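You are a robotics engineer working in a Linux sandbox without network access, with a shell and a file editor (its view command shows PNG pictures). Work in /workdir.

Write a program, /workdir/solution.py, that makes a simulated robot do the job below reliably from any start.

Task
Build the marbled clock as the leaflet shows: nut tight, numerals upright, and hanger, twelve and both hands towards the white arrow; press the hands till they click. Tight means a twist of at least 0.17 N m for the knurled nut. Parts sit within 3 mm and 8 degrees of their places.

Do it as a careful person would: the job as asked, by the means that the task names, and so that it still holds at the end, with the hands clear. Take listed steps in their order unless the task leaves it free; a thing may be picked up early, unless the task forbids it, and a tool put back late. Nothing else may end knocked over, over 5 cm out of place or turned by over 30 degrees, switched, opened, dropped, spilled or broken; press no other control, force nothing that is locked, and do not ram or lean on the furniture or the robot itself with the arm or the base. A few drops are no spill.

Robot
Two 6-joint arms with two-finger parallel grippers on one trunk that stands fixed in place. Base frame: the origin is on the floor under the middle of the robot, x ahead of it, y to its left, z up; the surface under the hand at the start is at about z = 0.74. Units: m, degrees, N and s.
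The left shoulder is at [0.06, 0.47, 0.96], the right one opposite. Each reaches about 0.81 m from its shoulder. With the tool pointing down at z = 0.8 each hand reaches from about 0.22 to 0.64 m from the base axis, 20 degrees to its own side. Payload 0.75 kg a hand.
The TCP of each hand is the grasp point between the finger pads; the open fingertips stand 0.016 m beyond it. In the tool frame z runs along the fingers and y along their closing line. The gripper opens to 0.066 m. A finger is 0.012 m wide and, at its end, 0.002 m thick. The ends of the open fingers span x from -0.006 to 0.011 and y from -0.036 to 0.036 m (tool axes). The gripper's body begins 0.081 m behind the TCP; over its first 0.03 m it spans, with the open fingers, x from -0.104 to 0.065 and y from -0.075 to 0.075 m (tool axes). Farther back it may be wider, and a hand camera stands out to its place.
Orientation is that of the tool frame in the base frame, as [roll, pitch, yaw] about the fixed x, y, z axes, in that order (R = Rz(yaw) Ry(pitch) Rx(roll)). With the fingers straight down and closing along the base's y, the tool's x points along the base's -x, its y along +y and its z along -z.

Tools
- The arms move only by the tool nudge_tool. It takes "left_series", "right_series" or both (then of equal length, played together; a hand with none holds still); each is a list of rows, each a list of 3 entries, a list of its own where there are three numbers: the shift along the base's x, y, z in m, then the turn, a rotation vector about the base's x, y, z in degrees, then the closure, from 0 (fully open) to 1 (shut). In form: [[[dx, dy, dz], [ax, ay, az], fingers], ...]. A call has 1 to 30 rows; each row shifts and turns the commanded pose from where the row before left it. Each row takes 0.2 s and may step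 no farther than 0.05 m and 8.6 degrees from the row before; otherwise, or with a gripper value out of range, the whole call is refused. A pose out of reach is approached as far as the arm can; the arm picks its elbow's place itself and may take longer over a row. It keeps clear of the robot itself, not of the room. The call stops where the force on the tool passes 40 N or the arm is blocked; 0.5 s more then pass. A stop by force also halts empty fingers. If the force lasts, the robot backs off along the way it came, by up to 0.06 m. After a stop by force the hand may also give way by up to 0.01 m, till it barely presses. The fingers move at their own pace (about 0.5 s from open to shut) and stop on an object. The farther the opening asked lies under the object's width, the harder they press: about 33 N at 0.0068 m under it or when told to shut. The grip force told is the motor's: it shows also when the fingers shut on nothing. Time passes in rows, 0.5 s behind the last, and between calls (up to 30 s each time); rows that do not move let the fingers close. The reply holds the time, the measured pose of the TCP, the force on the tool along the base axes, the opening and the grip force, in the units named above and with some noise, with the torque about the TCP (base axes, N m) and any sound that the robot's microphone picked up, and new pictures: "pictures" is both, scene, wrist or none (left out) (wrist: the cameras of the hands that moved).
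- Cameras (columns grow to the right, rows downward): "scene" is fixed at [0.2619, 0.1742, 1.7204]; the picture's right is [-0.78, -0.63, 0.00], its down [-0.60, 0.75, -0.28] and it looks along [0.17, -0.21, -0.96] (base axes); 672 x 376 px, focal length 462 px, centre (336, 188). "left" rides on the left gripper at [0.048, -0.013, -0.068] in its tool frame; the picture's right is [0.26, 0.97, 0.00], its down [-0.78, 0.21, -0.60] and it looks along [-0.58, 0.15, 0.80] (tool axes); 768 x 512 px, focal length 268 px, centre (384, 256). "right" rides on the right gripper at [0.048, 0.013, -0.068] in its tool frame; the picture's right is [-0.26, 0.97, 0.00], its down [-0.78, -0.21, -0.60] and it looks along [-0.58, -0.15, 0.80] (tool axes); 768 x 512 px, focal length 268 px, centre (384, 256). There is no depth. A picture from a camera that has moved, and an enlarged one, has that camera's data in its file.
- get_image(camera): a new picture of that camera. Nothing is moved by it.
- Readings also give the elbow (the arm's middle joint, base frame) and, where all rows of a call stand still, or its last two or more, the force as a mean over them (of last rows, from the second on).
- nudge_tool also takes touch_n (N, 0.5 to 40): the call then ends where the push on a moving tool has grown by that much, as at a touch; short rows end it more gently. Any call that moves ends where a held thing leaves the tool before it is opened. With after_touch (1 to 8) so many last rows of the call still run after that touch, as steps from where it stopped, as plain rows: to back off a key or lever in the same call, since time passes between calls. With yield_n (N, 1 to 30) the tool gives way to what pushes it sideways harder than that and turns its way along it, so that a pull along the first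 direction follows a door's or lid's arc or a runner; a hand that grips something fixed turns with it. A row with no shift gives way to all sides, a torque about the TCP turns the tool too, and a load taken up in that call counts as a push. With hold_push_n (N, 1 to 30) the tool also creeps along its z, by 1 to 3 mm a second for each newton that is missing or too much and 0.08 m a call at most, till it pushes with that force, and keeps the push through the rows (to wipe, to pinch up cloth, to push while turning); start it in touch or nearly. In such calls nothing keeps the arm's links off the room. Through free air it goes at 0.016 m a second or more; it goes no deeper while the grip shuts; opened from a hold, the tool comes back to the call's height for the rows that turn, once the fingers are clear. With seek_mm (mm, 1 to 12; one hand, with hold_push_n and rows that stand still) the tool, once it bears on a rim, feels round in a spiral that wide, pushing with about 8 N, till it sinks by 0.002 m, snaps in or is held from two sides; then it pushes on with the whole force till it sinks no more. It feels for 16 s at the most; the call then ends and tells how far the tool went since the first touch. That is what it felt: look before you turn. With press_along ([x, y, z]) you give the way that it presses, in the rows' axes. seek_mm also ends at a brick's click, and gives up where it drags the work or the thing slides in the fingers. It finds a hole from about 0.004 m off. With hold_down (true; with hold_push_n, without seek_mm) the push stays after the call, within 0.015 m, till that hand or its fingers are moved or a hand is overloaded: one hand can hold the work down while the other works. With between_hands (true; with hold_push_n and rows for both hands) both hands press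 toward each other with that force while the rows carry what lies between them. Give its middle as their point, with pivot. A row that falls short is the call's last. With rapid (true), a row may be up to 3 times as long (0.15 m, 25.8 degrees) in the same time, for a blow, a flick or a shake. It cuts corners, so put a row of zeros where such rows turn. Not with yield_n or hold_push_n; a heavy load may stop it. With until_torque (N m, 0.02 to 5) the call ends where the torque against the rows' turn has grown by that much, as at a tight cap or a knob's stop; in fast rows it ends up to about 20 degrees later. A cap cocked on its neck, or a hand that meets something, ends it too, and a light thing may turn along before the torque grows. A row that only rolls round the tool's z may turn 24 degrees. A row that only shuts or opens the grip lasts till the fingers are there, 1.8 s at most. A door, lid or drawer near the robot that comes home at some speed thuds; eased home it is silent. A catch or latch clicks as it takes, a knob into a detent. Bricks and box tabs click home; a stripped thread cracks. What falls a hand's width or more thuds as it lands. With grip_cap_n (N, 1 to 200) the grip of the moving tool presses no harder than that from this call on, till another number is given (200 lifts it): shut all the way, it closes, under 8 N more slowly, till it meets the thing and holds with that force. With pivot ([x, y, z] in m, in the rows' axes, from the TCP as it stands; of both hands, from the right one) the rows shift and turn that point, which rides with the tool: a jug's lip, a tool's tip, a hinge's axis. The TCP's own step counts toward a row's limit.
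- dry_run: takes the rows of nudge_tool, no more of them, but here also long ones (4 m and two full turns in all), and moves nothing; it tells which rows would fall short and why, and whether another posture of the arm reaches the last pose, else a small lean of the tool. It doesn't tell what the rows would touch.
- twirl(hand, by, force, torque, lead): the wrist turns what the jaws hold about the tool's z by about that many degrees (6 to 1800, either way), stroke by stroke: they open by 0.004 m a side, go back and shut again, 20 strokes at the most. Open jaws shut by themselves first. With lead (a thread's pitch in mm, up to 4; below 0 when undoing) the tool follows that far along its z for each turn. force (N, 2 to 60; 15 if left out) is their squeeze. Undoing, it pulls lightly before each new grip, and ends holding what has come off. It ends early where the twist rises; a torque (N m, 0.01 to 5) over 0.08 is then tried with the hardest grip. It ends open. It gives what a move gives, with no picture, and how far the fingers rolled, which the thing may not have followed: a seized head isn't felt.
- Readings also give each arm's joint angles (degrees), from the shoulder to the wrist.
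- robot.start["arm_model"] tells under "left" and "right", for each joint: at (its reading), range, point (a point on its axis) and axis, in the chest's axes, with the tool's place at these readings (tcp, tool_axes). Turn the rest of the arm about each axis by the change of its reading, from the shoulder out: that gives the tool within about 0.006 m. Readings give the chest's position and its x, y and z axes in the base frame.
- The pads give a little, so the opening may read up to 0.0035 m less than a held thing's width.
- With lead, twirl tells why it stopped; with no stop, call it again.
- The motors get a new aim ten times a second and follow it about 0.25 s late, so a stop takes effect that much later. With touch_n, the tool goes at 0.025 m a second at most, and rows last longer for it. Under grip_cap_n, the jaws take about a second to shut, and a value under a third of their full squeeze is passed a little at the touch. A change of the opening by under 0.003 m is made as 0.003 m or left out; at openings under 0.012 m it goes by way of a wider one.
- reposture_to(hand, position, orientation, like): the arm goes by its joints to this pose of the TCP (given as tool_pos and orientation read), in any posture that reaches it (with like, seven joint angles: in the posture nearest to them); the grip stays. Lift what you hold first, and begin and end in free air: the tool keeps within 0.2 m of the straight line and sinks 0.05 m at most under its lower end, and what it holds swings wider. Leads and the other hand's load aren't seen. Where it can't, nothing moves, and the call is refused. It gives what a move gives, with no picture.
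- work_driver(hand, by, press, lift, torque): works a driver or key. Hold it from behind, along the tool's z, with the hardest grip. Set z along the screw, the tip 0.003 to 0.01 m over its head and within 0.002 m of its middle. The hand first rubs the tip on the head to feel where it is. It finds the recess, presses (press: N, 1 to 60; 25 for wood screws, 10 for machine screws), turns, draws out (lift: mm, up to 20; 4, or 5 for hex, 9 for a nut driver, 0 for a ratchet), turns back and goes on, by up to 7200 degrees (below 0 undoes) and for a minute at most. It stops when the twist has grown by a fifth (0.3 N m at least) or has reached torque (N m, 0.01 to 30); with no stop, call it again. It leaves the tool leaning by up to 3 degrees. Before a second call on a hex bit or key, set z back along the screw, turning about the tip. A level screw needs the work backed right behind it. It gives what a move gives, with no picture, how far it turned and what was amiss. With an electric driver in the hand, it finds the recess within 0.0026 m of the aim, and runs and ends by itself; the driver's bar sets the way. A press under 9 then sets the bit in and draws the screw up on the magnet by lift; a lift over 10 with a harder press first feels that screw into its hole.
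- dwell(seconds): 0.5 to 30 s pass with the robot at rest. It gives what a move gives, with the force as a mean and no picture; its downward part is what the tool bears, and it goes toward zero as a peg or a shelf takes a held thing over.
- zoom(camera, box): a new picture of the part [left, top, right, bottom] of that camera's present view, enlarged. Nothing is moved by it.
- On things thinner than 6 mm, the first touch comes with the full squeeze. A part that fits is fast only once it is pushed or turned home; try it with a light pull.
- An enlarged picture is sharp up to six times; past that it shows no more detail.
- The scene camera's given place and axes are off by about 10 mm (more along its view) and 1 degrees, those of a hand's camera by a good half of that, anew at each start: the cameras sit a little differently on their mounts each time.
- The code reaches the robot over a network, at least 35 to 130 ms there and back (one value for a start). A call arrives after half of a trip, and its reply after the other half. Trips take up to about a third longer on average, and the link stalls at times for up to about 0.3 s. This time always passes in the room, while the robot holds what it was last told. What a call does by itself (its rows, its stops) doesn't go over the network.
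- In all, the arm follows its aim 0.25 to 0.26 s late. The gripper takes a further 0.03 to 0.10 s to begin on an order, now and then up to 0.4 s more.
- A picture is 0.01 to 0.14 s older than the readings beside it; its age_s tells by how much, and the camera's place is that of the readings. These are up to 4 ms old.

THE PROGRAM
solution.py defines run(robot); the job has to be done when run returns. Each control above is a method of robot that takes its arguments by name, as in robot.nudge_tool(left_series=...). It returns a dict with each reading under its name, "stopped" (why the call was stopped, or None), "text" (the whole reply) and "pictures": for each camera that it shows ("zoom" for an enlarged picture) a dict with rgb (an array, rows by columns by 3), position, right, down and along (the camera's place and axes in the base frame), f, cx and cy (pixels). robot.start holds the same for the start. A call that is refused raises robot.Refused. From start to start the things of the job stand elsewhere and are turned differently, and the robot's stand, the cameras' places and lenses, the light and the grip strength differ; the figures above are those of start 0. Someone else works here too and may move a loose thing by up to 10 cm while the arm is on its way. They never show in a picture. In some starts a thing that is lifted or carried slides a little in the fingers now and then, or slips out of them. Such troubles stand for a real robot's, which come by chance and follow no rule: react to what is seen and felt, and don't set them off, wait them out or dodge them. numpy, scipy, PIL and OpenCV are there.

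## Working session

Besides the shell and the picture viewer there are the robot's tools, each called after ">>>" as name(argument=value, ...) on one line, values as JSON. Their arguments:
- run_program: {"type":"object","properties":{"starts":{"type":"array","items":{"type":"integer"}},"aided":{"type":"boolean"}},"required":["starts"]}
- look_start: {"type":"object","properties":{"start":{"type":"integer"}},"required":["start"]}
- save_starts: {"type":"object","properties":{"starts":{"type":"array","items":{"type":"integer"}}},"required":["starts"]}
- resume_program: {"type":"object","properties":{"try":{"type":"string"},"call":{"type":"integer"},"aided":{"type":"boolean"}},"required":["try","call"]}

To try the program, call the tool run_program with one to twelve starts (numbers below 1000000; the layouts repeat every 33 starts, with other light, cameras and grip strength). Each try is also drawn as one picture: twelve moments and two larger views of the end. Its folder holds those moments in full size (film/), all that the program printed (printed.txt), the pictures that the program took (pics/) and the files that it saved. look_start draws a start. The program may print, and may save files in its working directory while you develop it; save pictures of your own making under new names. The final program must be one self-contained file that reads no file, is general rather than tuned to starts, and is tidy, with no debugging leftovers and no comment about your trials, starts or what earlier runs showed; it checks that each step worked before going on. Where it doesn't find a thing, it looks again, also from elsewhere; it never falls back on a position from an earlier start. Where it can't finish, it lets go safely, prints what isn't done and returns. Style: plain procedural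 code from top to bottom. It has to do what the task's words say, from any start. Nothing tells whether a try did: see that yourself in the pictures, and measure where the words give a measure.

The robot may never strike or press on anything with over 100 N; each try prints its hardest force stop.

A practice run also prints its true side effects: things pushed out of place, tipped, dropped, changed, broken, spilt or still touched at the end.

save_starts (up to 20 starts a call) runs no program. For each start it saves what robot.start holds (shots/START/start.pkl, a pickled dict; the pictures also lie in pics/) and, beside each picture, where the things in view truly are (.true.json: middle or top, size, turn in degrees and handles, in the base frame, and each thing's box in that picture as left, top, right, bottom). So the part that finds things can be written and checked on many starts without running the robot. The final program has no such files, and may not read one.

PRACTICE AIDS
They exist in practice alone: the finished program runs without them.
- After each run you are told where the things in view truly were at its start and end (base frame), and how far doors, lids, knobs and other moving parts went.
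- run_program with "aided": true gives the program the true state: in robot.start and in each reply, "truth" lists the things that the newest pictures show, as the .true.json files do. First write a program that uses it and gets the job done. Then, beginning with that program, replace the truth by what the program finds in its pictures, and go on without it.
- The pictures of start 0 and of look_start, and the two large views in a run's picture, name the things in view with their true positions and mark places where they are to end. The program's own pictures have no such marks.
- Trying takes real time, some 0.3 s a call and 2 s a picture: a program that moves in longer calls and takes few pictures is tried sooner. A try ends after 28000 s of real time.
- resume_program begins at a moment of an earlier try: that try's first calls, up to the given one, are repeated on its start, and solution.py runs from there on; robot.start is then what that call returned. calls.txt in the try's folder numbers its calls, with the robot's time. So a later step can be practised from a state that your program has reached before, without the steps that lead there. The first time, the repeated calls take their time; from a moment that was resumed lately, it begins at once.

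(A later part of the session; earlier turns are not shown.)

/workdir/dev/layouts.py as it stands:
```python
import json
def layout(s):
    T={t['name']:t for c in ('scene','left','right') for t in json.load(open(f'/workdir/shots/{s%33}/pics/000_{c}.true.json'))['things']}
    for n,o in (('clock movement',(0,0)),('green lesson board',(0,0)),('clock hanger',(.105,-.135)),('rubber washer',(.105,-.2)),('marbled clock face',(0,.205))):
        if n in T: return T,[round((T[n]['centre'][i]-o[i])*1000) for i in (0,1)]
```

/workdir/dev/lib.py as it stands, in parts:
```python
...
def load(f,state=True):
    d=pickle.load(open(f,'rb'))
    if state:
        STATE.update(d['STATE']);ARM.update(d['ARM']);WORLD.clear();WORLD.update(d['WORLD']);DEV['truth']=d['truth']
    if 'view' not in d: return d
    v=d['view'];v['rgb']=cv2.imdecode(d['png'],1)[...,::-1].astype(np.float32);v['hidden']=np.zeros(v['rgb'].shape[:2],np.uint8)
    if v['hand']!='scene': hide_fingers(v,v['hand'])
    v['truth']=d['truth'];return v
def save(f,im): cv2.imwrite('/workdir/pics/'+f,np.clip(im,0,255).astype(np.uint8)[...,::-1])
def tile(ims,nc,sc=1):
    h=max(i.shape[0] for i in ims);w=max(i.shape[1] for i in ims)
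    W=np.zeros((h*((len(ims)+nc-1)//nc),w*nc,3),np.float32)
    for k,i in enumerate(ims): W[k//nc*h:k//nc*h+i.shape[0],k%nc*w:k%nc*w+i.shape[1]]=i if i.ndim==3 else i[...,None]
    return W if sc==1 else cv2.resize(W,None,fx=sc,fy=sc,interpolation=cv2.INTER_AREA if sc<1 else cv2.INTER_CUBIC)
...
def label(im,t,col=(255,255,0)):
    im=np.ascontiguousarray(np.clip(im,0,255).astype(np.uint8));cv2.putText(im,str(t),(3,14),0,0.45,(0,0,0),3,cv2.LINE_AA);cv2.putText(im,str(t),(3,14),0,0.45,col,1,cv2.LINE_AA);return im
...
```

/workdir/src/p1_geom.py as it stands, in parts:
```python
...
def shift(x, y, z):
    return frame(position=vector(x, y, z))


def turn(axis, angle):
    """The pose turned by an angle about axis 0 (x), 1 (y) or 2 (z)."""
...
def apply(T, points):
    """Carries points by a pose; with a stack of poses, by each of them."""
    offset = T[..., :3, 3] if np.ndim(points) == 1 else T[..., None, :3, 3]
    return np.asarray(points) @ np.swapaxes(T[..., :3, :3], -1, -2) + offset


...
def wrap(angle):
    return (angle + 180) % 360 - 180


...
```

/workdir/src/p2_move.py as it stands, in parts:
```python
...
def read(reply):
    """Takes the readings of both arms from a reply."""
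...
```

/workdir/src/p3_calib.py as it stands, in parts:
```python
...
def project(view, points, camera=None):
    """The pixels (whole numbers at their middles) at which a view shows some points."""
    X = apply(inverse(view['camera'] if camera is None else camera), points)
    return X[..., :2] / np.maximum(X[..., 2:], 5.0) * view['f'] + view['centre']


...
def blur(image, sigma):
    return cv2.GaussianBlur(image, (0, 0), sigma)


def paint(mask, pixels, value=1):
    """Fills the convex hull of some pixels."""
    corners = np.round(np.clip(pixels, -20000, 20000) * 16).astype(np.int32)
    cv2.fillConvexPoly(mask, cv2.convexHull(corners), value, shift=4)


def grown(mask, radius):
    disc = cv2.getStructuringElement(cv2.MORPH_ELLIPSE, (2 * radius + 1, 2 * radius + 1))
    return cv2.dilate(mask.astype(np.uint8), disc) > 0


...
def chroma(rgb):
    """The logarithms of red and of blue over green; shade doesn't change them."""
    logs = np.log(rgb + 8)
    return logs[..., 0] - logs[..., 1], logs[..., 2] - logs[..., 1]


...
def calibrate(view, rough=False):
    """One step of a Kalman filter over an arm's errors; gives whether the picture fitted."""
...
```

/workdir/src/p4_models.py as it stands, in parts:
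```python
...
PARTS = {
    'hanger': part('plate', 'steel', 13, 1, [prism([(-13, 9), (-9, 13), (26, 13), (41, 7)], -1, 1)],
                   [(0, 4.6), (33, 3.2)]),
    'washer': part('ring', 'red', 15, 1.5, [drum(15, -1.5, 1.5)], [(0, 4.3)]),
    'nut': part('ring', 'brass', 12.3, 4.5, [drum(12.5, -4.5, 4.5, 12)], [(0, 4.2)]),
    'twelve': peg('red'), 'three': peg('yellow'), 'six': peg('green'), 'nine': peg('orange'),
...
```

>>> run_program(starts=[35,38,39,40,42,44,46,49,53,55,60,64], aided=true)

```text
start 35: the program ran to its end; ended at 170 s after 95 calls; force stops 0; side effects: none; picture: runs/026_start35/film.png
truly, at the start (base frame, m): clock hanger middle [0.555, -0.085, 0.761], turned -90.0 degrees; rubber washer middle [0.555, -0.15, 0.761], turned 90.0 degrees; marbled clock face middle [0.45, 0.255, 0.786], turned -65.0 degrees; numeral twelve peg middle [0.422, 0.133, 0.76], turned 144.0 degrees; numeral three peg middle [0.444, -0.028, 0.76], turned -34.0 degrees; numeral six peg middle [0.541, -0.233, 0.76], turned 112.0 degrees; numeral nine peg middle [0.365, -0.117, 0.76], turned -4.0 degrees; knurled nut middle [0.324, -0.054, 0.756], turned 29.0 degrees; hour hand middle [0.427, -0.194, 0.756], turned -24.0 degrees; minute hand middle [0.63, -0.164, 0.745], turned -8.0 degrees; clock movement middle [0.45, 0.05, 0.78], turned -90.0 degrees; green lesson board middle [0.45, 0.05, 0.761], turned -90.0 degrees; thin pin middle [0.336, 0.435, 0.774], turned 90.0 degrees; folded paint shirt middle [0.43, -0.385, 0.771], turned -89.0 degrees; thick pin middle [0.374, 0.435, 0.774], turned 90.0 degrees
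truly, at the end (base frame, m): clock hanger middle [0.555, -0.085, 0.761], turned -90.0 degrees; rubber washer middle [0.555, -0.15, 0.761], turned 90.0 degrees; marbled clock face middle [0.45, 0.255, 0.786], turned -65.0 degrees; numeral twelve peg middle [0.422, 0.133, 0.76], turned 144.0 degrees; numeral three peg middle [0.444, -0.028, 0.76], turned -34.0 degrees; numeral six peg middle [0.541, -0.233, 0.76], turned 112.0 degrees; numeral nine peg middle [0.365, -0.117, 0.76], turned -4.0 degrees; knurled nut middle [0.324, -0.054, 0.756], turned 29.0 degrees; hour hand middle [0.427, -0.194, 0.756], turned -24.0 degrees; minute hand middle [0.63, -0.164, 0.745], turned -8.0 degrees; clock movement middle [0.45, 0.05, 0.78], turned -90.0 degrees; green lesson board middle [0.45, 0.05, 0.761], turned -90.0 degrees; thick pin middle [0.415, 0.436, 0.774], turned 90.0 degrees; pin block middle [0.395, 0.455, 0.753], turned -90.0 degrees; leaflet middle [0.752, 0.108, 0.873], turned -95.0 degrees; folded paint shirt middle [0.44, -0.381, 0.75], turned -91.0 degrees

start 38: the program ran to its end; ended at 167 s after 95 calls; force stops 0; side effects: none; picture: runs/026_start38/film.png
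truly, at the start (base frame, m): clock hanger middle [0.555, -0.085, 0.761], turned -90.0 degrees; rubber washer middle [0.555, -0.15, 0.761], turned 90.0 degrees; marbled clock face middle [0.45, 0.255, 0.786], turned -65.0 degrees; numeral twelve peg middle [0.36, 0.132, 0.76], turned -3.0 degrees; numeral three peg middle [0.671, -0.21, 0.748], turned -166.0 degrees; numeral six peg middle [0.303, -0.034, 0.76], turned -146.0 degrees; numeral nine peg middle [0.497, -0.097, 0.76], turned -60.0 degrees; knurled nut middle [0.527, -0.233, 0.756], turned 119.0 degrees; hour hand middle [0.526, 0.039, 0.756], turned -21.0 degrees; minute hand middle [0.48, 0.117, 0.757], turned -100.0 degrees; clock movement middle [0.45, 0.05, 0.78], turned -90.0 degrees; green lesson board middle [0.45, 0.05, 0.761], turned -90.0 degrees; folded paint shirt middle [0.43, -0.385, 0.771], turned -89.0 degrees; folded paint shirt middle [0.44, -0.381, 0.75], turned -91.0 degrees; thin pin middle [0.336, 0.435, 0.774], turned 90.0 degrees; thick pin middle [0.374, 0.435, 0.774], turned 90.0 degrees
truly, at the end (base frame, m): clock hanger middle [0.555, -0.085, 0.761], turned -90.0 degrees; rubber washer middle [0.555, -0.15, 0.761], turned 90.0 degrees; marbled clock face middle [0.45, 0.255, 0.786], turned -65.0 degrees; numeral twelve peg middle [0.36, 0.132, 0.76], turned -3.0 degrees; numeral six peg middle [0.303, -0.034, 0.76], turned -146.0 degrees; numeral nine peg middle [0.497, -0.097, 0.76], turned -60.0 degrees; knurled nut middle [0.527, -0.233, 0.756], turned 119.0 degrees; hour hand middle [0.526, 0.039, 0.756], turned -21.0 degrees; minute hand middle [0.48, 0.117, 0.757], turned -100.0 degrees; clock movement middle [0.45, 0.05, 0.78], turned -90.0 degrees; green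 lesson board middle [0.45, 0.05, 0.761], turned -90.0 degrees; thin pin middle [0.416, 0.475, 0.774], turned 90.0 degrees; thin pin middle [0.455, 0.476, 0.774], turned 90.0 degrees; thick pin middle [0.335, 0.474, 0.774], turned 90.0 degrees; thin pin middle [0.336, 0.435, 0.774], turned 90.0 degrees; thick pin middle [0.374, 0.435, 0.774], turned 90.0 degrees

start 39: the program ran to its end; ended at 175 s after 95 calls; force stops 0; side effects: none; picture: runs/026_start39/film.png
truly, at the start (base frame, m): clock hanger middle [0.555, -0.085, 0.761], turned -90.0 degrees; rubber washer middle [0.555, -0.15, 0.761], turned 90.0 degrees; marbled clock face middle [0.45, 0.255, 0.786], turned -65.0 degrees; numeral twelve peg middle [0.368, 0.064, 0.76], turned -75.0 degrees; numeral three peg middle [0.312, 0.169, 0.76], turned -139.0 degrees; numeral six peg middle [0.577, 0.041, 0.76], turned 154.0 degrees; numeral nine peg middle [0.335, -0.043, 0.76], turned -83.0 degrees; knurled nut middle [0.387, -0.133, 0.756], turned 135.0 degrees; hour hand middle [0.617, 0.119, 0.747], turned -91.0 degrees; minute hand middle [0.421, -0.052, 0.757], turned 99.0 degrees; thin pin middle [0.336, 0.435, 0.774], turned 90.0 degrees; thick pin middle [0.374, 0.435, 0.774], turned 90.0 degrees; thick pin middle [0.415, 0.436, 0.774], turned 90.0 degrees; thin pin middle [0.416, 0.475, 0.774], turned 90.0 degrees; thick pin middle [0.335, 0.474, 0.774], turned 90.0 degrees; guide peg middle [0.374, 0.475, 0.765], turned 90.0 degrees
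truly, at the end (base frame, m): clock hanger middle [0.555, -0.085, 0.761], turned -90.0 degrees; rubber washer middle [0.555, -0.15, 0.761], turned 90.0 degrees; marbled clock face middle [0.45, 0.255, 0.786], turned -65.0 degrees; numeral twelve peg middle [0.368, 0.064, 0.76], turned -75.0 degrees; numeral three peg middle [0.312, 0.169, 0.76], turned -139.0 degrees; numeral six peg middle [0.577, 0.041, 0.76], turned 154.0 degrees; numeral nine peg middle [0.335, -0.043, 0.76], turned -83.0 degrees; knurled nut middle [0.387, -0.133, 0.756], turned 135.0 degrees; hour hand middle [0.617, 0.119, 0.747], turned -91.0 degrees; minute hand middle [0.421, -0.052, 0.757], turned 99.0 degrees; clock movement middle [0.45, 0.05, 0.78], turned -90.0 degrees; green lesson board middle [0.45, 0.05, 0.761], turned -90.0 degrees; folded paint shirt middle [0.43, -0.385, 0.771], turned -89.0 degrees; folded paint shirt middle [0.44, -0.381, 0.75], turned -91.0 degrees; leaflet middle [0.773, -0.03, 0.873], turned -88.0 degrees; thick pin middle [0.415, 0.436, 0.774], turned 90.0 degrees

start 40: the program ran to its end; ended at 163 s after 92 calls; force stops 0; side effects: none; picture: runs/026_start40/film.png
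truly, at the start (base frame, m): clock hanger middle [0.555, -0.135, 0.761], turned -90.0 degrees; rubber washer middle [0.555, -0.2, 0.761], turned 90.0 degrees; marbled clock face middle [0.45, 0.205, 0.786], turned -65.0 degrees; numeral twelve peg middle [0.327, -0.268, 0.76], turned -71.0 degrees; numeral three peg middle [0.385, 0.021, 0.76], turned -5.0 degrees; numeral six peg middle [0.52, -0.048, 0.76], turned -19.0 degrees; numeral nine peg middle [0.44, 0.099, 0.76], turned -62.0 degrees; knurled nut middle [0.559, 0.042, 0.756], turned -52.0 degrees; hour hand middle [0.341, 0.104, 0.756], turned 65.0 degrees; minute hand middle [0.626, -0.21, 0.746], turned -92.0 degrees; thin pin middle [0.336, 0.385, 0.774], turned 90.0 degrees; thick pin middle [0.374, 0.386, 0.774], turned 90.0 degrees; thick pin middle [0.415, 0.386, 0.774], turned 90.0 degrees; clock movement middle [0.45, 0.0, 0.78], turned -90.0 degrees; folded paint shirt middle [0.43, -0.435, 0.771], turned -89.0 degrees; thin pin middle [0.416, 0.425, 0.774], turned 90.0 degrees
truly, at the end (base frame, m): clock hanger middle [0.555, -0.135, 0.761], turned -90.0 degrees; rubber washer middle [0.555, -0.2, 0.761], turned 90.0 degrees; marbled clock face middle [0.45, 0.205, 0.786], turned -65.0 degrees; numeral twelve peg middle [0.327, -0.268, 0.76], turned -71.0 degrees; numeral three peg middle [0.385, 0.021, 0.76], turned -5.0 degrees; numeral six peg middle [0.52, -0.048, 0.76], turned -19.0 degrees; numeral nine peg middle [0.44, 0.099, 0.76], turned -62.0 degrees; knurled nut middle [0.559, 0.042, 0.756], turned -52.0 degrees; hour hand middle [0.341, 0.104, 0.756], turned 65.0 degrees; minute hand middle [0.626, -0.21, 0.746], turned -92.0 degrees; clock movement middle [0.45, 0.0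, 0.78], turned -90.0 degrees; green lesson board middle [0.45, 0.0, 0.761], turned -90.0 degrees; pin block middle [0.395, 0.405, 0.753], turned -90.0 degrees; leaflet middle [0.742, 0.106, 0.873], turned -89.0 degrees; folded paint shirt middle [0.44, -0.43, 0.75], turned -91.0 degrees; folded paint shirt middle [0.43, -0.435, 0.771], turned -89.0 degrees

start 42: the program ran to its end; ended at 171 s after 95 calls; force stops 0; side effects: none; picture: runs/026_start42/film.png
truly, at the start (base frame, m): clock hanger middle [0.555, -0.085, 0.761], turned -90.0 degrees; rubber washer middle [0.555, -0.15, 0.761], turned 90.0 degrees; marbled clock face middle [0.45, 0.255, 0.786], turned -65.0 degrees; numeral twelve peg middle [0.536, 0.159, 0.76], turned 123.0 degrees; numeral three peg middle [0.649, 0.069, 0.748], turned 177.0 degrees; numeral six peg middle [0.397, -0.086, 0.76], turned 81.0 degrees; numeral nine peg middle [0.3, -0.189, 0.76], turned -57.0 degrees; knurled nut middle [0.616, -0.032, 0.752], turned -33.0 degrees; hour hand middle [0.31, -0.003, 0.756], turned 92.0 degrees; minute hand middle [0.543, 0.017, 0.757], turned -133.0 degrees; clock movement middle [0.45, 0.05, 0.78], turned -90.0 degrees; green lesson board middle [0.45, 0.05, 0.761], turned -90.0 degrees; folded paint shirt middle [0.43, -0.385, 0.771], turned -89.0 degrees; folded paint shirt middle [0.44, -0.381, 0.75], turned -91.0 degrees; thin pin middle [0.336, 0.435, 0.774], turned 90.0 degrees; thick pin middle [0.374, 0.435, 0.774], turned 90.0 degrees
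truly, at the end (base frame, m): clock hanger middle [0.555, -0.085, 0.761], turned -90.0 degrees; rubber washer middle [0.555, -0.15, 0.761], turned 90.0 degrees; marbled clock face middle [0.45, 0.255, 0.786], turned -65.0 degrees; numeral twelve peg middle [0.536, 0.159, 0.76], turned 123.0 degrees; numeral three peg middle [0.649, 0.069, 0.748], turned 177.0 degrees; numeral six peg middle [0.397, -0.086, 0.76], turned 81.0 degrees; numeral nine peg middle [0.3, -0.189, 0.76], turned -57.0 degrees; knurled nut middle [0.616, -0.032, 0.752], turned -33.0 degrees; hour hand middle [0.31, -0.003, 0.756], turned 92.0 degrees; minute hand middle [0.543, 0.017, 0.757], turned -133.0 degrees; clock movement middle [0.45, 0.05, 0.78], turned -90.0 degrees; green lesson board middle [0.45, 0.05, 0.761], turned -90.0 degrees; leaflet middle [0.765, 0.016, 0.873], turned -85.0 degrees; folded paint shirt middle [0.43, -0.385, 0.771], turned -89.0 degrees; folded paint shirt middle [0.44, -0.381, 0.75], turned -91.0 degrees; thick pin middle [0.415, 0.436, 0.774], turned 90.0 degrees

start 44: the program ran to its end; ended at 166 s after 93 calls; force stops 0; side effects: none; picture: runs/026_start44/film.png
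truly, at the start (base frame, m): clock hanger middle [0.505, -0.135, 0.761], turned -90.0 degrees; rubber washer middle [0.505, -0.2, 0.761], turned 90.0 degrees; marbled clock face middle [0.4, 0.205, 0.786], turned -65.0 degrees; numeral twelve peg middle [0.274, -0.021, 0.76], turned -101.0 degrees; numeral three peg middle [0.46, -0.278, 0.762], turned 87.0 degrees; numeral six peg middle [0.276, -0.172, 0.76], turned -176.0 degrees; numeral nine peg middle [0.419, -0.081, 0.76], turned 34.0 degrees; knurled nut middle [0.515, 0.013, 0.756], turned 160.0 degrees; hour hand middle [0.321, -0.284, 0.756], turned 109.0 degrees; minute hand middle [0.325, -0.086, 0.757], turned 45.0 degrees; clock movement middle [0.4, 0.0, 0.78], turned -90.0 degrees; green lesson board middle [0.4, 0.0, 0.761], turned -90.0 degrees; folded paint shirt middle [0.38, -0.435, 0.771], turned -89.0 degrees; folded paint shirt middle [0.39, -0.431, 0.75], turned -91.0 degrees; yellow paint shirt middle [0.699, -0.458, 0.776], its own corners (two of the hem, then the upper outer ends) [[0.695, -0.379, 0.745], [0.703, -0.451, 0.745], [0.601, -0.507, 0.745], [0.776, -0.403, 0.745]], the middle of its top edge [0.676, -0.542, 0.749], 21% lying open; leaflet middle [0.706, -0.019, 0.873], turned -97.0 degrees
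truly, at the end (base frame, m): clock hanger middle [0.505, -0.135, 0.761], turned -90.0 degrees; rubber washer middle [0.505, -0.2, 0.761], turned 90.0 degrees; marbled clock face middle [0.4, 0.205, 0.786], turned -65.0 degrees; numeral twelve peg middle [0.274, -0.021, 0.76], turned -101.0 degrees; numeral three peg middle [0.46, -0.278, 0.762], turned 87.0 degrees; numeral six peg middle [0.276, -0.172, 0.76], turned -176.0 degrees; numeral nine peg middle [0.419, -0.081, 0.76], turned 34.0 degrees; knurled nut middle [0.515, 0.013, 0.756], turned 160.0 degrees; hour hand middle [0.321, -0.284, 0.756], turned 109.0 degrees; minute hand middle [0.325, -0.086, 0.757], turned 45.0 degrees; clock movement middle [0.4, 0.0, 0.78], turned -90.0 degrees; green lesson board middle [0.4, 0.0, 0.761], turned -90.0 degrees; thin pin middle [0.405, 0.426, 0.774], turned 90.0 degrees; thin pin middle [0.366, 0.425, 0.774], turned 90.0 degrees; thick pin middle [0.365, 0.386, 0.774], turned 90.0 degrees; guide peg middle [0.324, 0.425, 0.765], turned 90.0 degrees

start 46: the program ran to its end; ended at 166 s after 94 calls; force stops 0; side effects: none; picture: runs/026_start46/film.png
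truly, at the start (base frame, m): clock hanger middle [0.505, -0.085, 0.761], turned -90.0 degrees; rubber washer middle [0.505, -0.15, 0.761], turned 90.0 degrees; marbled clock face middle [0.4, 0.255, 0.786], turned -65.0 degrees; numeral twelve peg middle [0.608, -0.221, 0.748], turned -150.0 degrees; numeral three peg middle [0.294, 0.077, 0.76], turned -19.0 degrees; numeral six peg middle [0.517, 0.021, 0.76], turned -52.0 degrees; numeral nine peg middle [0.424, 0.126, 0.76], turned 89.0 degrees; knurled nut middle [0.504, 0.084, 0.756], turned -84.0 degrees; hour hand middle [0.327, 0.011, 0.756], turned -174.0 degrees; minute hand middle [0.337, -0.106, 0.757], turned -167.0 degrees; clock movement middle [0.4, 0.05, 0.78], turned -90.0 degrees; green lesson board middle [0.4, 0.05, 0.761], turned -90.0 degrees; thick pin middle [0.365, 0.436, 0.774], turned 90.0 degrees; thin pin middle [0.405, 0.476, 0.774], turned 90.0 degrees; thin pin middle [0.366, 0.475, 0.774], turned 90.0 degrees; thick pin middle [0.324, 0.435, 0.774], turned 90.0 degrees
truly, at the end (base frame, m): clock hanger middle [0.505, -0.085, 0.761], turned -90.0 degrees; rubber washer middle [0.505, -0.15, 0.761], turned 90.0 degrees; marbled clock face middle [0.4, 0.255, 0.786], turned -65.0 degrees; numeral twelve peg middle [0.608, -0.221, 0.748], turned -150.0 degrees; numeral three peg middle [0.294, 0.077, 0.76], turned -19.0 degrees; numeral six peg middle [0.517, 0.021, 0.76], turned -52.0 degrees; numeral nine peg middle [0.424, 0.126, 0.76], turned 89.0 degrees; knurled nut middle [0.504, 0.084, 0.756], turned -84.0 degrees; hour hand middle [0.327, 0.011, 0.756], turned -174.0 degrees; minute hand middle [0.337, -0.106, 0.757], turned -167.0 degrees; clock movement middle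 [0.4, 0.05, 0.78], turned -90.0 degrees; green lesson board middle [0.4, 0.05, 0.761], turned -90.0 degrees; thick pin middle [0.365, 0.436, 0.774], turned 90.0 degrees; thick pin middle [0.324, 0.435, 0.774], turned 90.0 degrees; pin block middle [0.345, 0.455, 0.753], turned -90.0 degrees; clamp knob middle [0.485, 0.455, 0.749], turned 90.0 degrees

start 49: the program ran to its end; ended at 180 s after 96 calls; force stops 0; side effects: none; picture: runs/026_start49/film.png
truly, at the start (base frame, m): clock hanger middle [0.505, -0.035, 0.761], turned -90.0 degrees; rubber washer middle [0.505, -0.1, 0.761], turned 90.0 degrees; marbled clock face middle [0.4, 0.305, 0.786], turned -65.0 degrees; numeral twelve peg middle [0.301, 0.082, 0.76], turned -5.0 degrees; numeral three peg middle [0.285, -0.125, 0.76], turned -47.0 degrees; numeral six peg middle [0.277, 0.014, 0.76], turned 133.0 degrees; numeral nine peg middle [0.569, -0.086, 0.748], turned -114.0 degrees; knurled nut middle [0.345, 0.012, 0.756], turned 160.0 degrees; hour hand middle [0.48, 0.197, 0.756], turned -38.0 degrees; minute hand middle [0.525, 0.103, 0.757], turned -126.0 degrees; clock movement middle [0.4, 0.1, 0.78], turned -90.0 degrees; green lesson board middle [0.4, 0.1, 0.761], turned -90.0 degrees; thick pin middle [0.365, 0.486, 0.774], turned 90.0 degrees; thick pin middle [0.324, 0.485, 0.774], turned 90.0 degrees; thin pin middle [0.286, 0.485, 0.774], turned 90.0 degrees; leaflet middle [0.696, 0.062, 0.873], turned -88.0 degrees
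truly, at the end (base frame, m): clock hanger middle [0.505, -0.035, 0.761], turned -90.0 degrees; rubber washer middle [0.505, -0.1, 0.761], turned 90.0 degrees; marbled clock face middle [0.4, 0.305, 0.786], turned -65.0 degrees; numeral twelve peg middle [0.301, 0.082, 0.76], turned -5.0 degrees; numeral three peg middle [0.285, -0.125, 0.76], turned -47.0 degrees; numeral six peg middle [0.277, 0.014, 0.76], turned 133.0 degrees; numeral nine peg middle [0.569, -0.086, 0.748], turned -114.0 degrees; knurled nut middle [0.345, 0.012, 0.756], turned 160.0 degrees; hour hand middle [0.48, 0.197, 0.756], turned -38.0 degrees; minute hand middle [0.525, 0.103, 0.757], turned -126.0 degrees; clock movement middle [0.4, 0.1, 0.78], turned -90.0 degrees; green lesson board middle [0.4, 0.1, 0.761], turned -90.0 degrees; leaflet middle [0.696, 0.062, 0.873], turned -88.0 degrees; folded paint shirt middle [0.38, -0.335, 0.771], turned -89.0 degrees; folded paint shirt middle [0.39, -0.331, 0.75], turned -91.0 degrees; thick pin middle [0.365, 0.486, 0.774], turned 90.0 degrees

start 53: the program ran to its end; ended at 170 s after 95 calls; force stops 0; side effects: none; picture: runs/026_start53/film.png
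truly, at the start (base frame, m): clock hanger middle [0.555, -0.185, 0.761], turned -90.0 degrees; rubber washer middle [0.555, -0.25, 0.761], turned 90.0 degrees; marbled clock face middle [0.45, 0.155, 0.786], turned -65.0 degrees; numeral twelve peg middle [0.291, -0.131, 0.76], turned 179.0 degrees; numeral three peg middle [0.422, -0.307, 0.76], turned -117.0 degrees; numeral six peg middle [0.261, -0.187, 0.751], turned 158.0 degrees; numeral nine peg middle [0.337, -0.021, 0.76], turned -159.0 degrees; knurled nut middle [0.373, -0.184, 0.756], turned -127.0 degrees; hour hand middle [0.638, -0.147, 0.744], turned 160.0 degrees; minute hand middle [0.312, -0.251, 0.757], turned 117.0 degrees; clock movement middle [0.45, -0.05, 0.78], turned -90.0 degrees; green lesson board middle [0.45, -0.05, 0.761], turned -90.0 degrees; thin pin middle [0.336, 0.335, 0.774], turned 90.0 degrees; thick pin middle [0.374, 0.335, 0.774], turned 90.0 degrees; thick pin middle [0.415, 0.336, 0.774], turned 90.0 degrees; folded paint shirt middle [0.43, -0.485, 0.771], turned -89.0 degrees
truly, at the end (base frame, m): clock hanger middle [0.555, -0.185, 0.761], turned -90.0 degrees; rubber washer middle [0.555, -0.25, 0.761], turned 90.0 degrees; marbled clock face middle [0.45, 0.155, 0.786], turned -65.0 degrees; numeral twelve peg middle [0.291, -0.131, 0.76], turned 179.0 degrees; numeral three peg middle [0.422, -0.307, 0.76], turned -117.0 degrees; numeral six peg middle [0.261, -0.187, 0.751], turned 158.0 degrees; numeral nine peg middle [0.337, -0.021, 0.76], turned -159.0 degrees; knurled nut middle [0.373, -0.184, 0.756], turned -127.0 degrees; hour hand middle [0.638, -0.147, 0.744], turned 160.0 degrees; minute hand middle [0.312, -0.251, 0.757], turned 117.0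 degrees; clock movement middle [0.45, -0.05, 0.78], turned -90.0 degrees; green lesson board middle [0.45, -0.05, 0.761], turned -90.0 degrees; thin pin middle [0.416, 0.375, 0.774], turned 90.0 degrees; thin pin middle [0.455, 0.376, 0.774], turned 90.0 degrees; thick pin middle [0.335, 0.374, 0.774], turned 90.0 degrees; guide peg middle [0.374, 0.375, 0.765], turned 90.0 degrees

start 55: the program ran to its end; ended at 173 s after 96 calls; force stops 0; side effects: none; picture: runs/026_start55/film.png
truly, at the start (base frame, m): clock hanger middle [0.505, -0.085, 0.761], turned -90.0 degrees; rubber washer middle [0.505, -0.15, 0.761], turned 90.0 degrees; marbled clock face middle [0.4, 0.255, 0.786], turned -65.0 degrees; numeral twelve peg middle [0.372, 0.159, 0.76], turned 151.0 degrees; numeral three peg middle [0.453, 0.16, 0.76], turned -128.0 degrees; numeral six peg middle [0.3, 0.069, 0.76], turned -132.0 degrees; numeral nine peg middle [0.282, -0.125, 0.76], turned 36.0 degrees; knurled nut middle [0.503, -0.238, 0.756], turned -89.0 degrees; hour hand middle [0.575, 0.076, 0.747], turned -109.0 degrees; minute hand middle [0.518, 0.066, 0.757], turned -163.0 degrees; clock movement middle [0.4, 0.05, 0.78], turned -90.0 degrees; green lesson board middle [0.4, 0.05, 0.761], turned -90.0 degrees; thin pin middle [0.286, 0.435, 0.774], turned 90.0 degrees; thick pin middle [0.324, 0.436, 0.774], turned 90.0 degrees; thick pin middle [0.365, 0.436, 0.774], turned 90.0 degrees; thin pin middle [0.366, 0.475, 0.774], turned 90.0 degrees
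truly, at the end (base frame, m): clock hanger middle [0.505, -0.085, 0.761], turned -90.0 degrees; rubber washer middle [0.505, -0.15, 0.761], turned 90.0 degrees; marbled clock face middle [0.4, 0.255, 0.786], turned -65.0 degrees; numeral twelve peg middle [0.372, 0.159, 0.76], turned 151.0 degrees; numeral three peg middle [0.453, 0.16, 0.76], turned -128.0 degrees; numeral six peg middle [0.3, 0.069, 0.76], turned -132.0 degrees; numeral nine peg middle [0.282, -0.125, 0.76], turned 36.0 degrees; knurled nut middle [0.503, -0.238, 0.756], turned -89.0 degrees; hour hand middle [0.575, 0.076, 0.747], turned -109.0 degrees; minute hand middle [0.518, 0.066, 0.757], turned -163.0 degrees; clock movement middle [0.4, 0.05, 0.78], turned -90.0 degrees; green lesson board middle [0.4, 0.05, 0.761], turned -90.0 degrees; leaflet middle [0.722, 0.142, 0.873], turned -91.0 degrees; folded paint shirt middle [0.38, -0.385, 0.771], turned -89.0 degrees; folded paint shirt middle [0.39, -0.38, 0.75], turned -91.0 degrees; thick pin middle [0.365, 0.436, 0.774], turned 90.0 degrees

start 60: the program ran to its end; ended at 168 s after 95 calls; force stops 0; side effects: none; picture: runs/026_start60/film.png
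truly, at the start (base frame, m): clock hanger middle [0.605, -0.035, 0.761], turned -90.0 degrees; rubber washer middle [0.605, -0.1, 0.761], turned 90.0 degrees; marbled clock face middle [0.5, 0.305, 0.786], turned -65.0 degrees; numeral twelve peg middle [0.444, 0.112, 0.76], turned -150.0 degrees; numeral three peg middle [0.431, 0.159, 0.76], turned -24.0 degrees; numeral six peg middle [0.553, -0.124, 0.76], turned -129.0 degrees; numeral nine peg middle [0.403, -0.14, 0.76], turned 44.0 degrees; knurled nut middle [0.448, -0.121, 0.756], turned 36.0 degrees; hour hand middle [0.369, 0.102, 0.756], turned 150.0 degrees; minute hand middle [0.471, 0.021, 0.757], turned 119.0 degrees; thin pin middle [0.386, 0.485, 0.774], turned 90.0 degrees; clock movement middle [0.5, 0.1, 0.78], turned -90.0 degrees; thick pin middle [0.424, 0.486, 0.774], turned 90.0 degrees; green lesson board middle [0.5, 0.1, 0.761], turned -90.0 degrees; thick pin middle [0.465, 0.486, 0.774], turned 90.0 degrees; thick pin middle [0.385, 0.524, 0.774], turned 90.0 degrees
truly, at the end (base frame, m): clock hanger middle [0.605, -0.035, 0.761], turned -90.0 degrees; rubber washer middle [0.605, -0.1, 0.761], turned 90.0 degrees; marbled clock face middle [0.5, 0.305, 0.786], turned -65.0 degrees; numeral twelve peg middle [0.444, 0.112, 0.76], turned -150.0 degrees; numeral three peg middle [0.431, 0.159, 0.76], turned -24.0 degrees; numeral six peg middle [0.553, -0.124, 0.76], turned -129.0 degrees; knurled nut middle [0.448, -0.121, 0.756], turned 36.0 degrees; hour hand middle [0.369, 0.102, 0.756], turned 150.0 degrees; minute hand middle [0.471, 0.021, 0.757], turned 119.0 degrees; clock movement middle [0.5, 0.1, 0.78], turned -90.0 degrees; green lesson board middle [0.5, 0.1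, 0.761], turned -90.0 degrees; thin pin middle [0.386, 0.485, 0.774], turned 90.0 degrees; thick pin middle [0.385, 0.524, 0.774], turned 90.0 degrees; thick pin middle [0.424, 0.486, 0.774], turned 90.0 degrees; thin pin middle [0.466, 0.525, 0.774], turned 90.0 degrees; thick pin middle [0.465, 0.486, 0.774], turned 90.0 degrees

start 64: the program ran to its end; ended at 171 s after 93 calls; force stops 0; side effects: none; picture: runs/026_start64/film.png
truly, at the start (base frame, m): clock hanger middle [0.505, -0.135, 0.761], turned -90.0 degrees; rubber washer middle [0.505, -0.2, 0.761], turned 90.0 degrees; marbled clock face middle [0.4, 0.205, 0.786], turned -65.0 degrees; numeral twelve peg middle [0.552, -0.187, 0.76], turned -27.0 degrees; numeral three peg middle [0.279, -0.083, 0.76], turned -54.0 degrees; numeral six peg middle [0.551, -0.041, 0.76], turned 46.0 degrees; numeral nine peg middle [0.349, 0.108, 0.76], turned -134.0 degrees; knurled nut middle [0.572, -0.122, 0.752], turned -98.0 degrees; hour hand middle [0.503, 0.069, 0.756], turned -78.0 degrees; minute hand middle [0.301, -0.023, 0.757], turned 75.0 degrees; clock movement middle [0.4, 0.0, 0.78], turned -90.0 degrees; green lesson board middle [0.4, 0.0, 0.761], turned -90.0 degrees; thin pin middle [0.286, 0.385, 0.774], turned 90.0 degrees; thick pin middle [0.324, 0.385, 0.774], turned 90.0 degrees; thick pin middle [0.365, 0.386, 0.774], turned 90.0 degrees; thick pin middle [0.285, 0.424, 0.774], turned 90.0 degrees
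truly, at the end (base frame, m): clock hanger middle [0.505, -0.135, 0.761], turned -90.0 degrees; rubber washer middle [0.505, -0.2, 0.761], turned 90.0 degrees; marbled clock face middle [0.4, 0.205, 0.786], turned -65.0 degrees; numeral three peg middle [0.279, -0.083, 0.76], turned -54.0 degrees; numeral six peg middle [0.551, -0.041, 0.76], turned 46.0 degrees; numeral nine peg middle [0.349, 0.108, 0.76], turned -134.0 degrees; knurled nut middle [0.572, -0.122, 0.752], turned -98.0 degrees; hour hand middle [0.503, 0.069, 0.756], turned -78.0 degrees; minute hand middle [0.301, -0.023, 0.757], turned 75.0 degrees; clock movement middle [0.4, 0.0, 0.78], turned -90.0 degrees; green lesson board middle [0.4, 0.0, 0.761], turned -90.0 degrees; thick pin middle [0.365, 0.386, 0.774], turned 90.0 degrees; thick pin middle [0.324, 0.385, 0.774], turned 90.0 degrees; thin pin middle [0.286, 0.385, 0.774], turned 90.0 degrees; pin block middle [0.345, 0.405, 0.753], turned -90.0 degrees; clamp knob middle [0.485, 0.405, 0.749], turned 90.0 degrees
```

```bash
cd /workdir; for d in runs/026_*; do echo $d $(grep -E 'mount' $d/notes.txt | awk '{print $(NF-1)}') $(grep -E ' arm ' $d/notes.txt | awk '{print $4}') calibs $(grep -c calib $d/notes.txt) fails $(grep -c False $d/notes.txt) $(grep -c -E 'BEHIND|REPLY|unseen' $d/notes.txt); done; cat > dev/data.py <<'EOF'
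exec(open('/workdir/dev/lib.py').read());exec(open('/workdir/dev/layouts.py').read())
NAMES = {'hanger': 'clock hanger', 'washer': 'rubber washer', 'face': 'marbled clock face', 'nut': 'knurled nut', 'hour': 'hour hand', 'minute': 'minute hand',
         'twelve': 'numeral twelve peg', 'three': 'numeral three peg', 'six': 'numeral six peg', 'nine': 'numeral nine peg', 'movement': 'clock movement'}
RUNS=sorted(glob.glob('/workdir/runs/026_*'))+['/workdir/runs/025_start34']
def index(d):
    I={}
    for l in open(d+'/notes.txt'):
        w=l.split()
        if w[1]=='pic': I.setdefault(w[4] if len(w)>4 else '',[]).append(f'{d}/v{int(w[2]):03d}.pkl')
    return I
def true(view,name,d):
    t=view['truth'][NAMES[name]];c=layout(int(d.split('start')[-1]))[1]
    return np.array(t['centre'])*1000-[*c,0],wrap(t['yaw']+90),t['tilt']
def wide(f):
    """a stored wide view with the calibration that followed it"""
    n=int(f[-7:-4]);g=f[:-7]+'%03d.pkl'%(n+1);v=load(f);calibrate(v);return v
EOF
cat > /tmp/t.py <<'EOF'
exec(open('/workdir/dev/data.py').read())
ims=[]
for d in RUNS:
    I=index(d)
    for n in ('hanger','nut','twelve','three','six','nine','hour','minute'):
        v=load(I['zoom_'+n][len(ims)%2]);im=v['rgb']
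        if n not in('hanger','hour','minute'): im=im[64:-64,96:-96]
        ims.append(label(cv2.resize(im,(180,120),interpolation=cv2.INTER_AREA),d[-2:]))
save('a.png',tile(ims,8))
EOF
python3 /tmp/t.py
```

```text
runs/026_start35 0.91 1.0 True True calibs 28 fails 0 0
runs/026_start38 1.0 1.0 True True calibs 27 fails 1 0
runs/026_start39 0.98 0.97 True True calibs 26 fails 2 0
runs/026_start40 1.0 1.0 True True calibs 28 fails 0 0
runs/026_start42 0.99 1.0 True True calibs 27 fails 1 0
runs/026_start44 0.95 1.0 True True calibs 27 fails 1 0
runs/026_start46 1.0 1.0 True True calibs 28 fails 0 0
runs/026_start49 1.0 1.0 True True calibs 25 fails 3 0
runs/026_start53 1.0 1.0 True True calibs 28 fails 0 0
runs/026_start55 1.0 1.0 True True calibs 27 fails 1 0
runs/026_start60 1.0 1.0 True True calibs 27 fails 1 0
runs/026_start64 1.0 1.0 True True calibs 28 fails 0 0
```

View /workdir/pics/a.png

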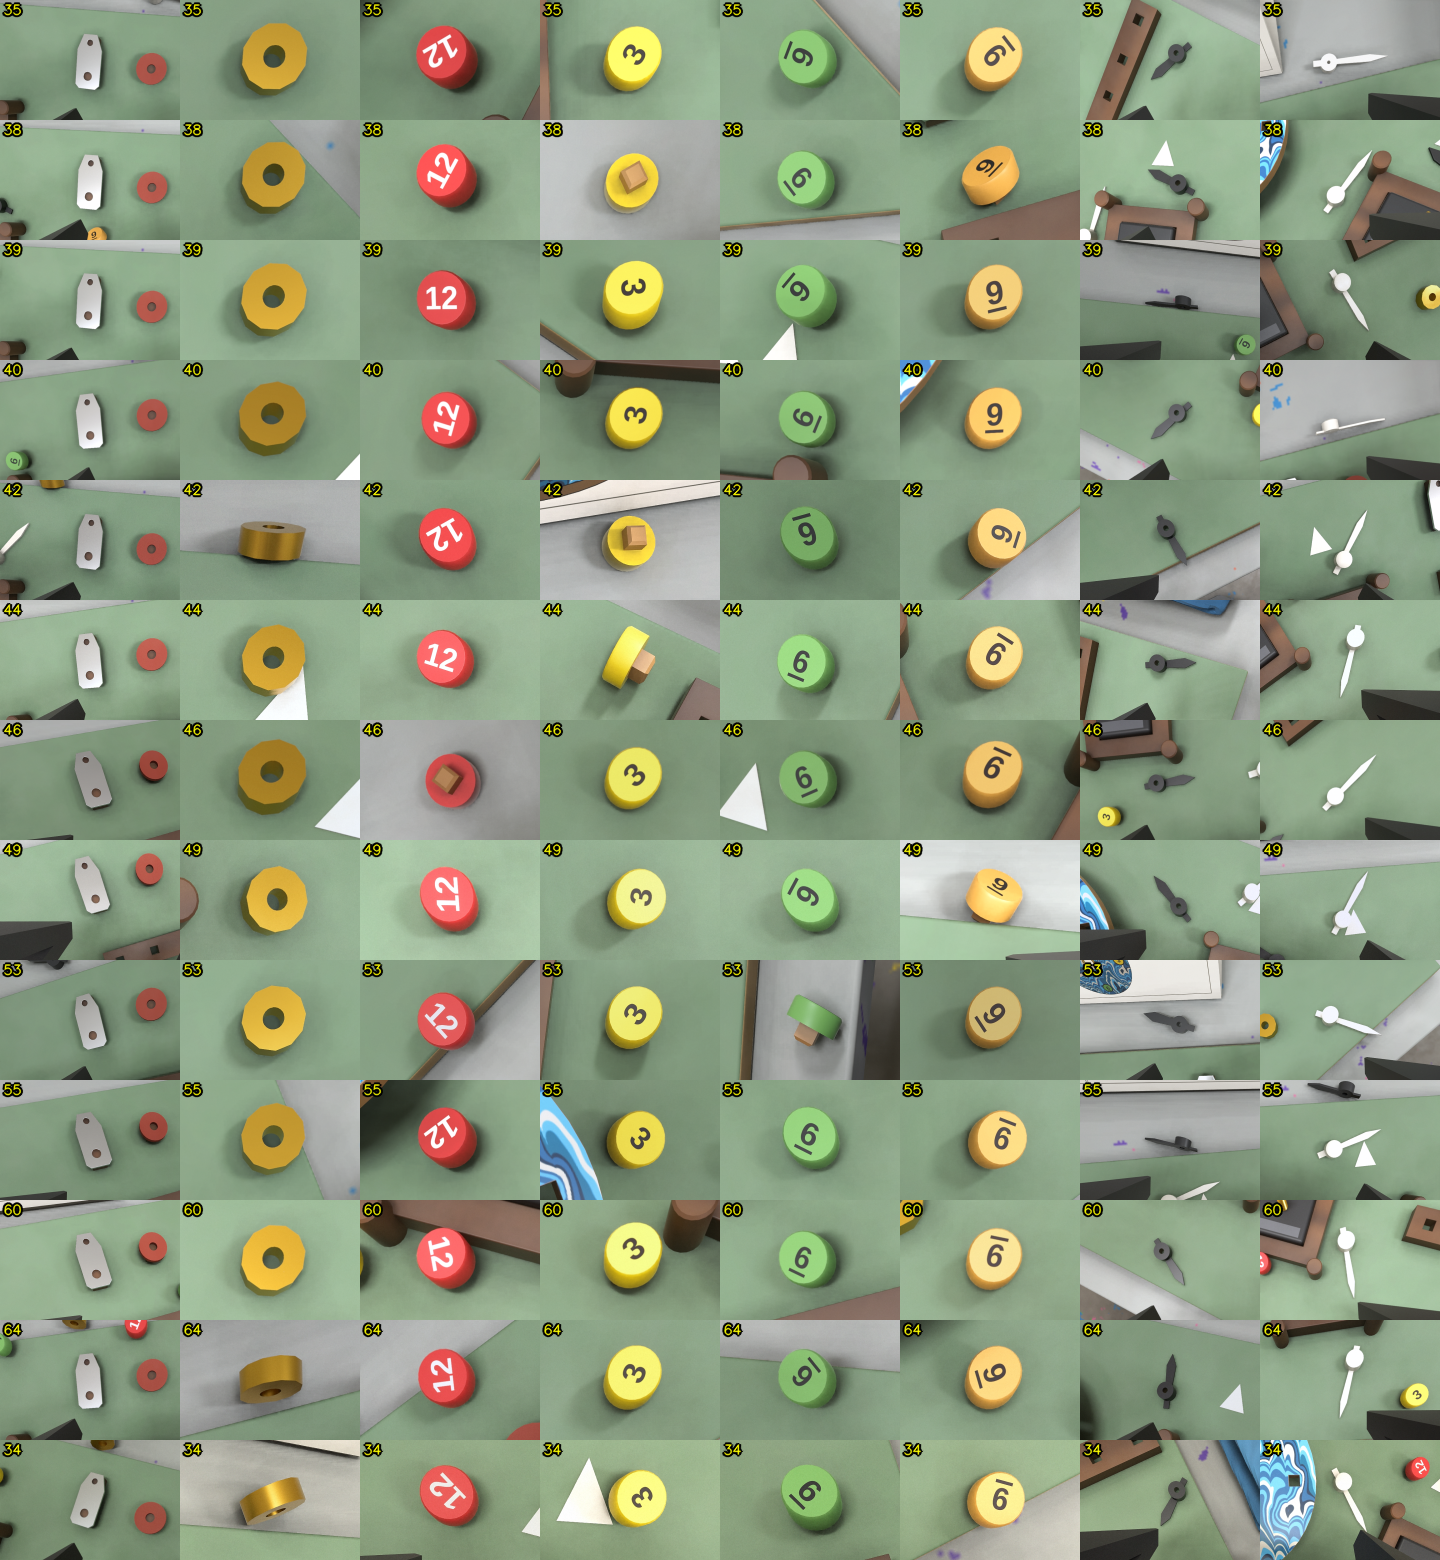

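```bash
cd /workdir && cat > /tmp/t.py <<'EOF'
exec(open('/workdir/dev/data.py').read())
W=np.full((900,900,3),0,np.uint8)
col={'hanger':(200,200,200),'washer':(255,0,255),'nut':(0,255,255),'twelve':(255,0,0),'three':(255,255,0),'six':(0,255,0),'nine':(255,140,0),'hour':(80,80,255),'minute':(255,255,255)}
def plot(c,k,n=250):
    c=c[np.random.randint(len(c),size=n)];u,v=chroma(c)
    W[np.clip((200-v*300).astype(int),0,899),np.clip((300+u*400).astype(int),0,899)]=k
for d in RUNS[:-1]:
    I=index(d)
    for n in col:
        for f in I['zoom_'+n]:
            v=load(f);p,yaw,tilt=true(v,n,d);rgb=blur(v['rgb'],1)
            if tilt>3: continue
            if PARTS[n]['kind']=='peg': p=p+[0,0,3.5]
            p=p-{'hanger':14,'hour':11.4,'minute':21}.get(n,0)*turn(2,yaw)[:3,0]
            m=np.zeros(rgb.shape[:2],np.uint8);paint(m,project(v,apply(shift(*p)@turn(2,yaw),PARTS[n]['bodies'][0]*[.8,.8,.9])))
            plot(rgb[m>0],col[n])
            if n=='six': plot(rgb[grown(m,60)&~grown(m,25)],(0,120,60))
for x in np.arange(-.6,1.5,.2): cv2.putText(W,'%.1f'%x,(int(300+x*400)-10,20),0,.4,(255,255,255));W[::6,int(300+x*400)]=90
for y in np.arange(-2.2,.6,.2): cv2.putText(W,'%.1f'%y,(5,int(200-y*300)),0,.4,(255,255,255));W[int(200-y*300),::6]=90
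save('a.png',cv2.dilate(W,np.ones((2,2)))[:800])
EOF
python3 /tmp/t.py
```

```text
(no output)
```

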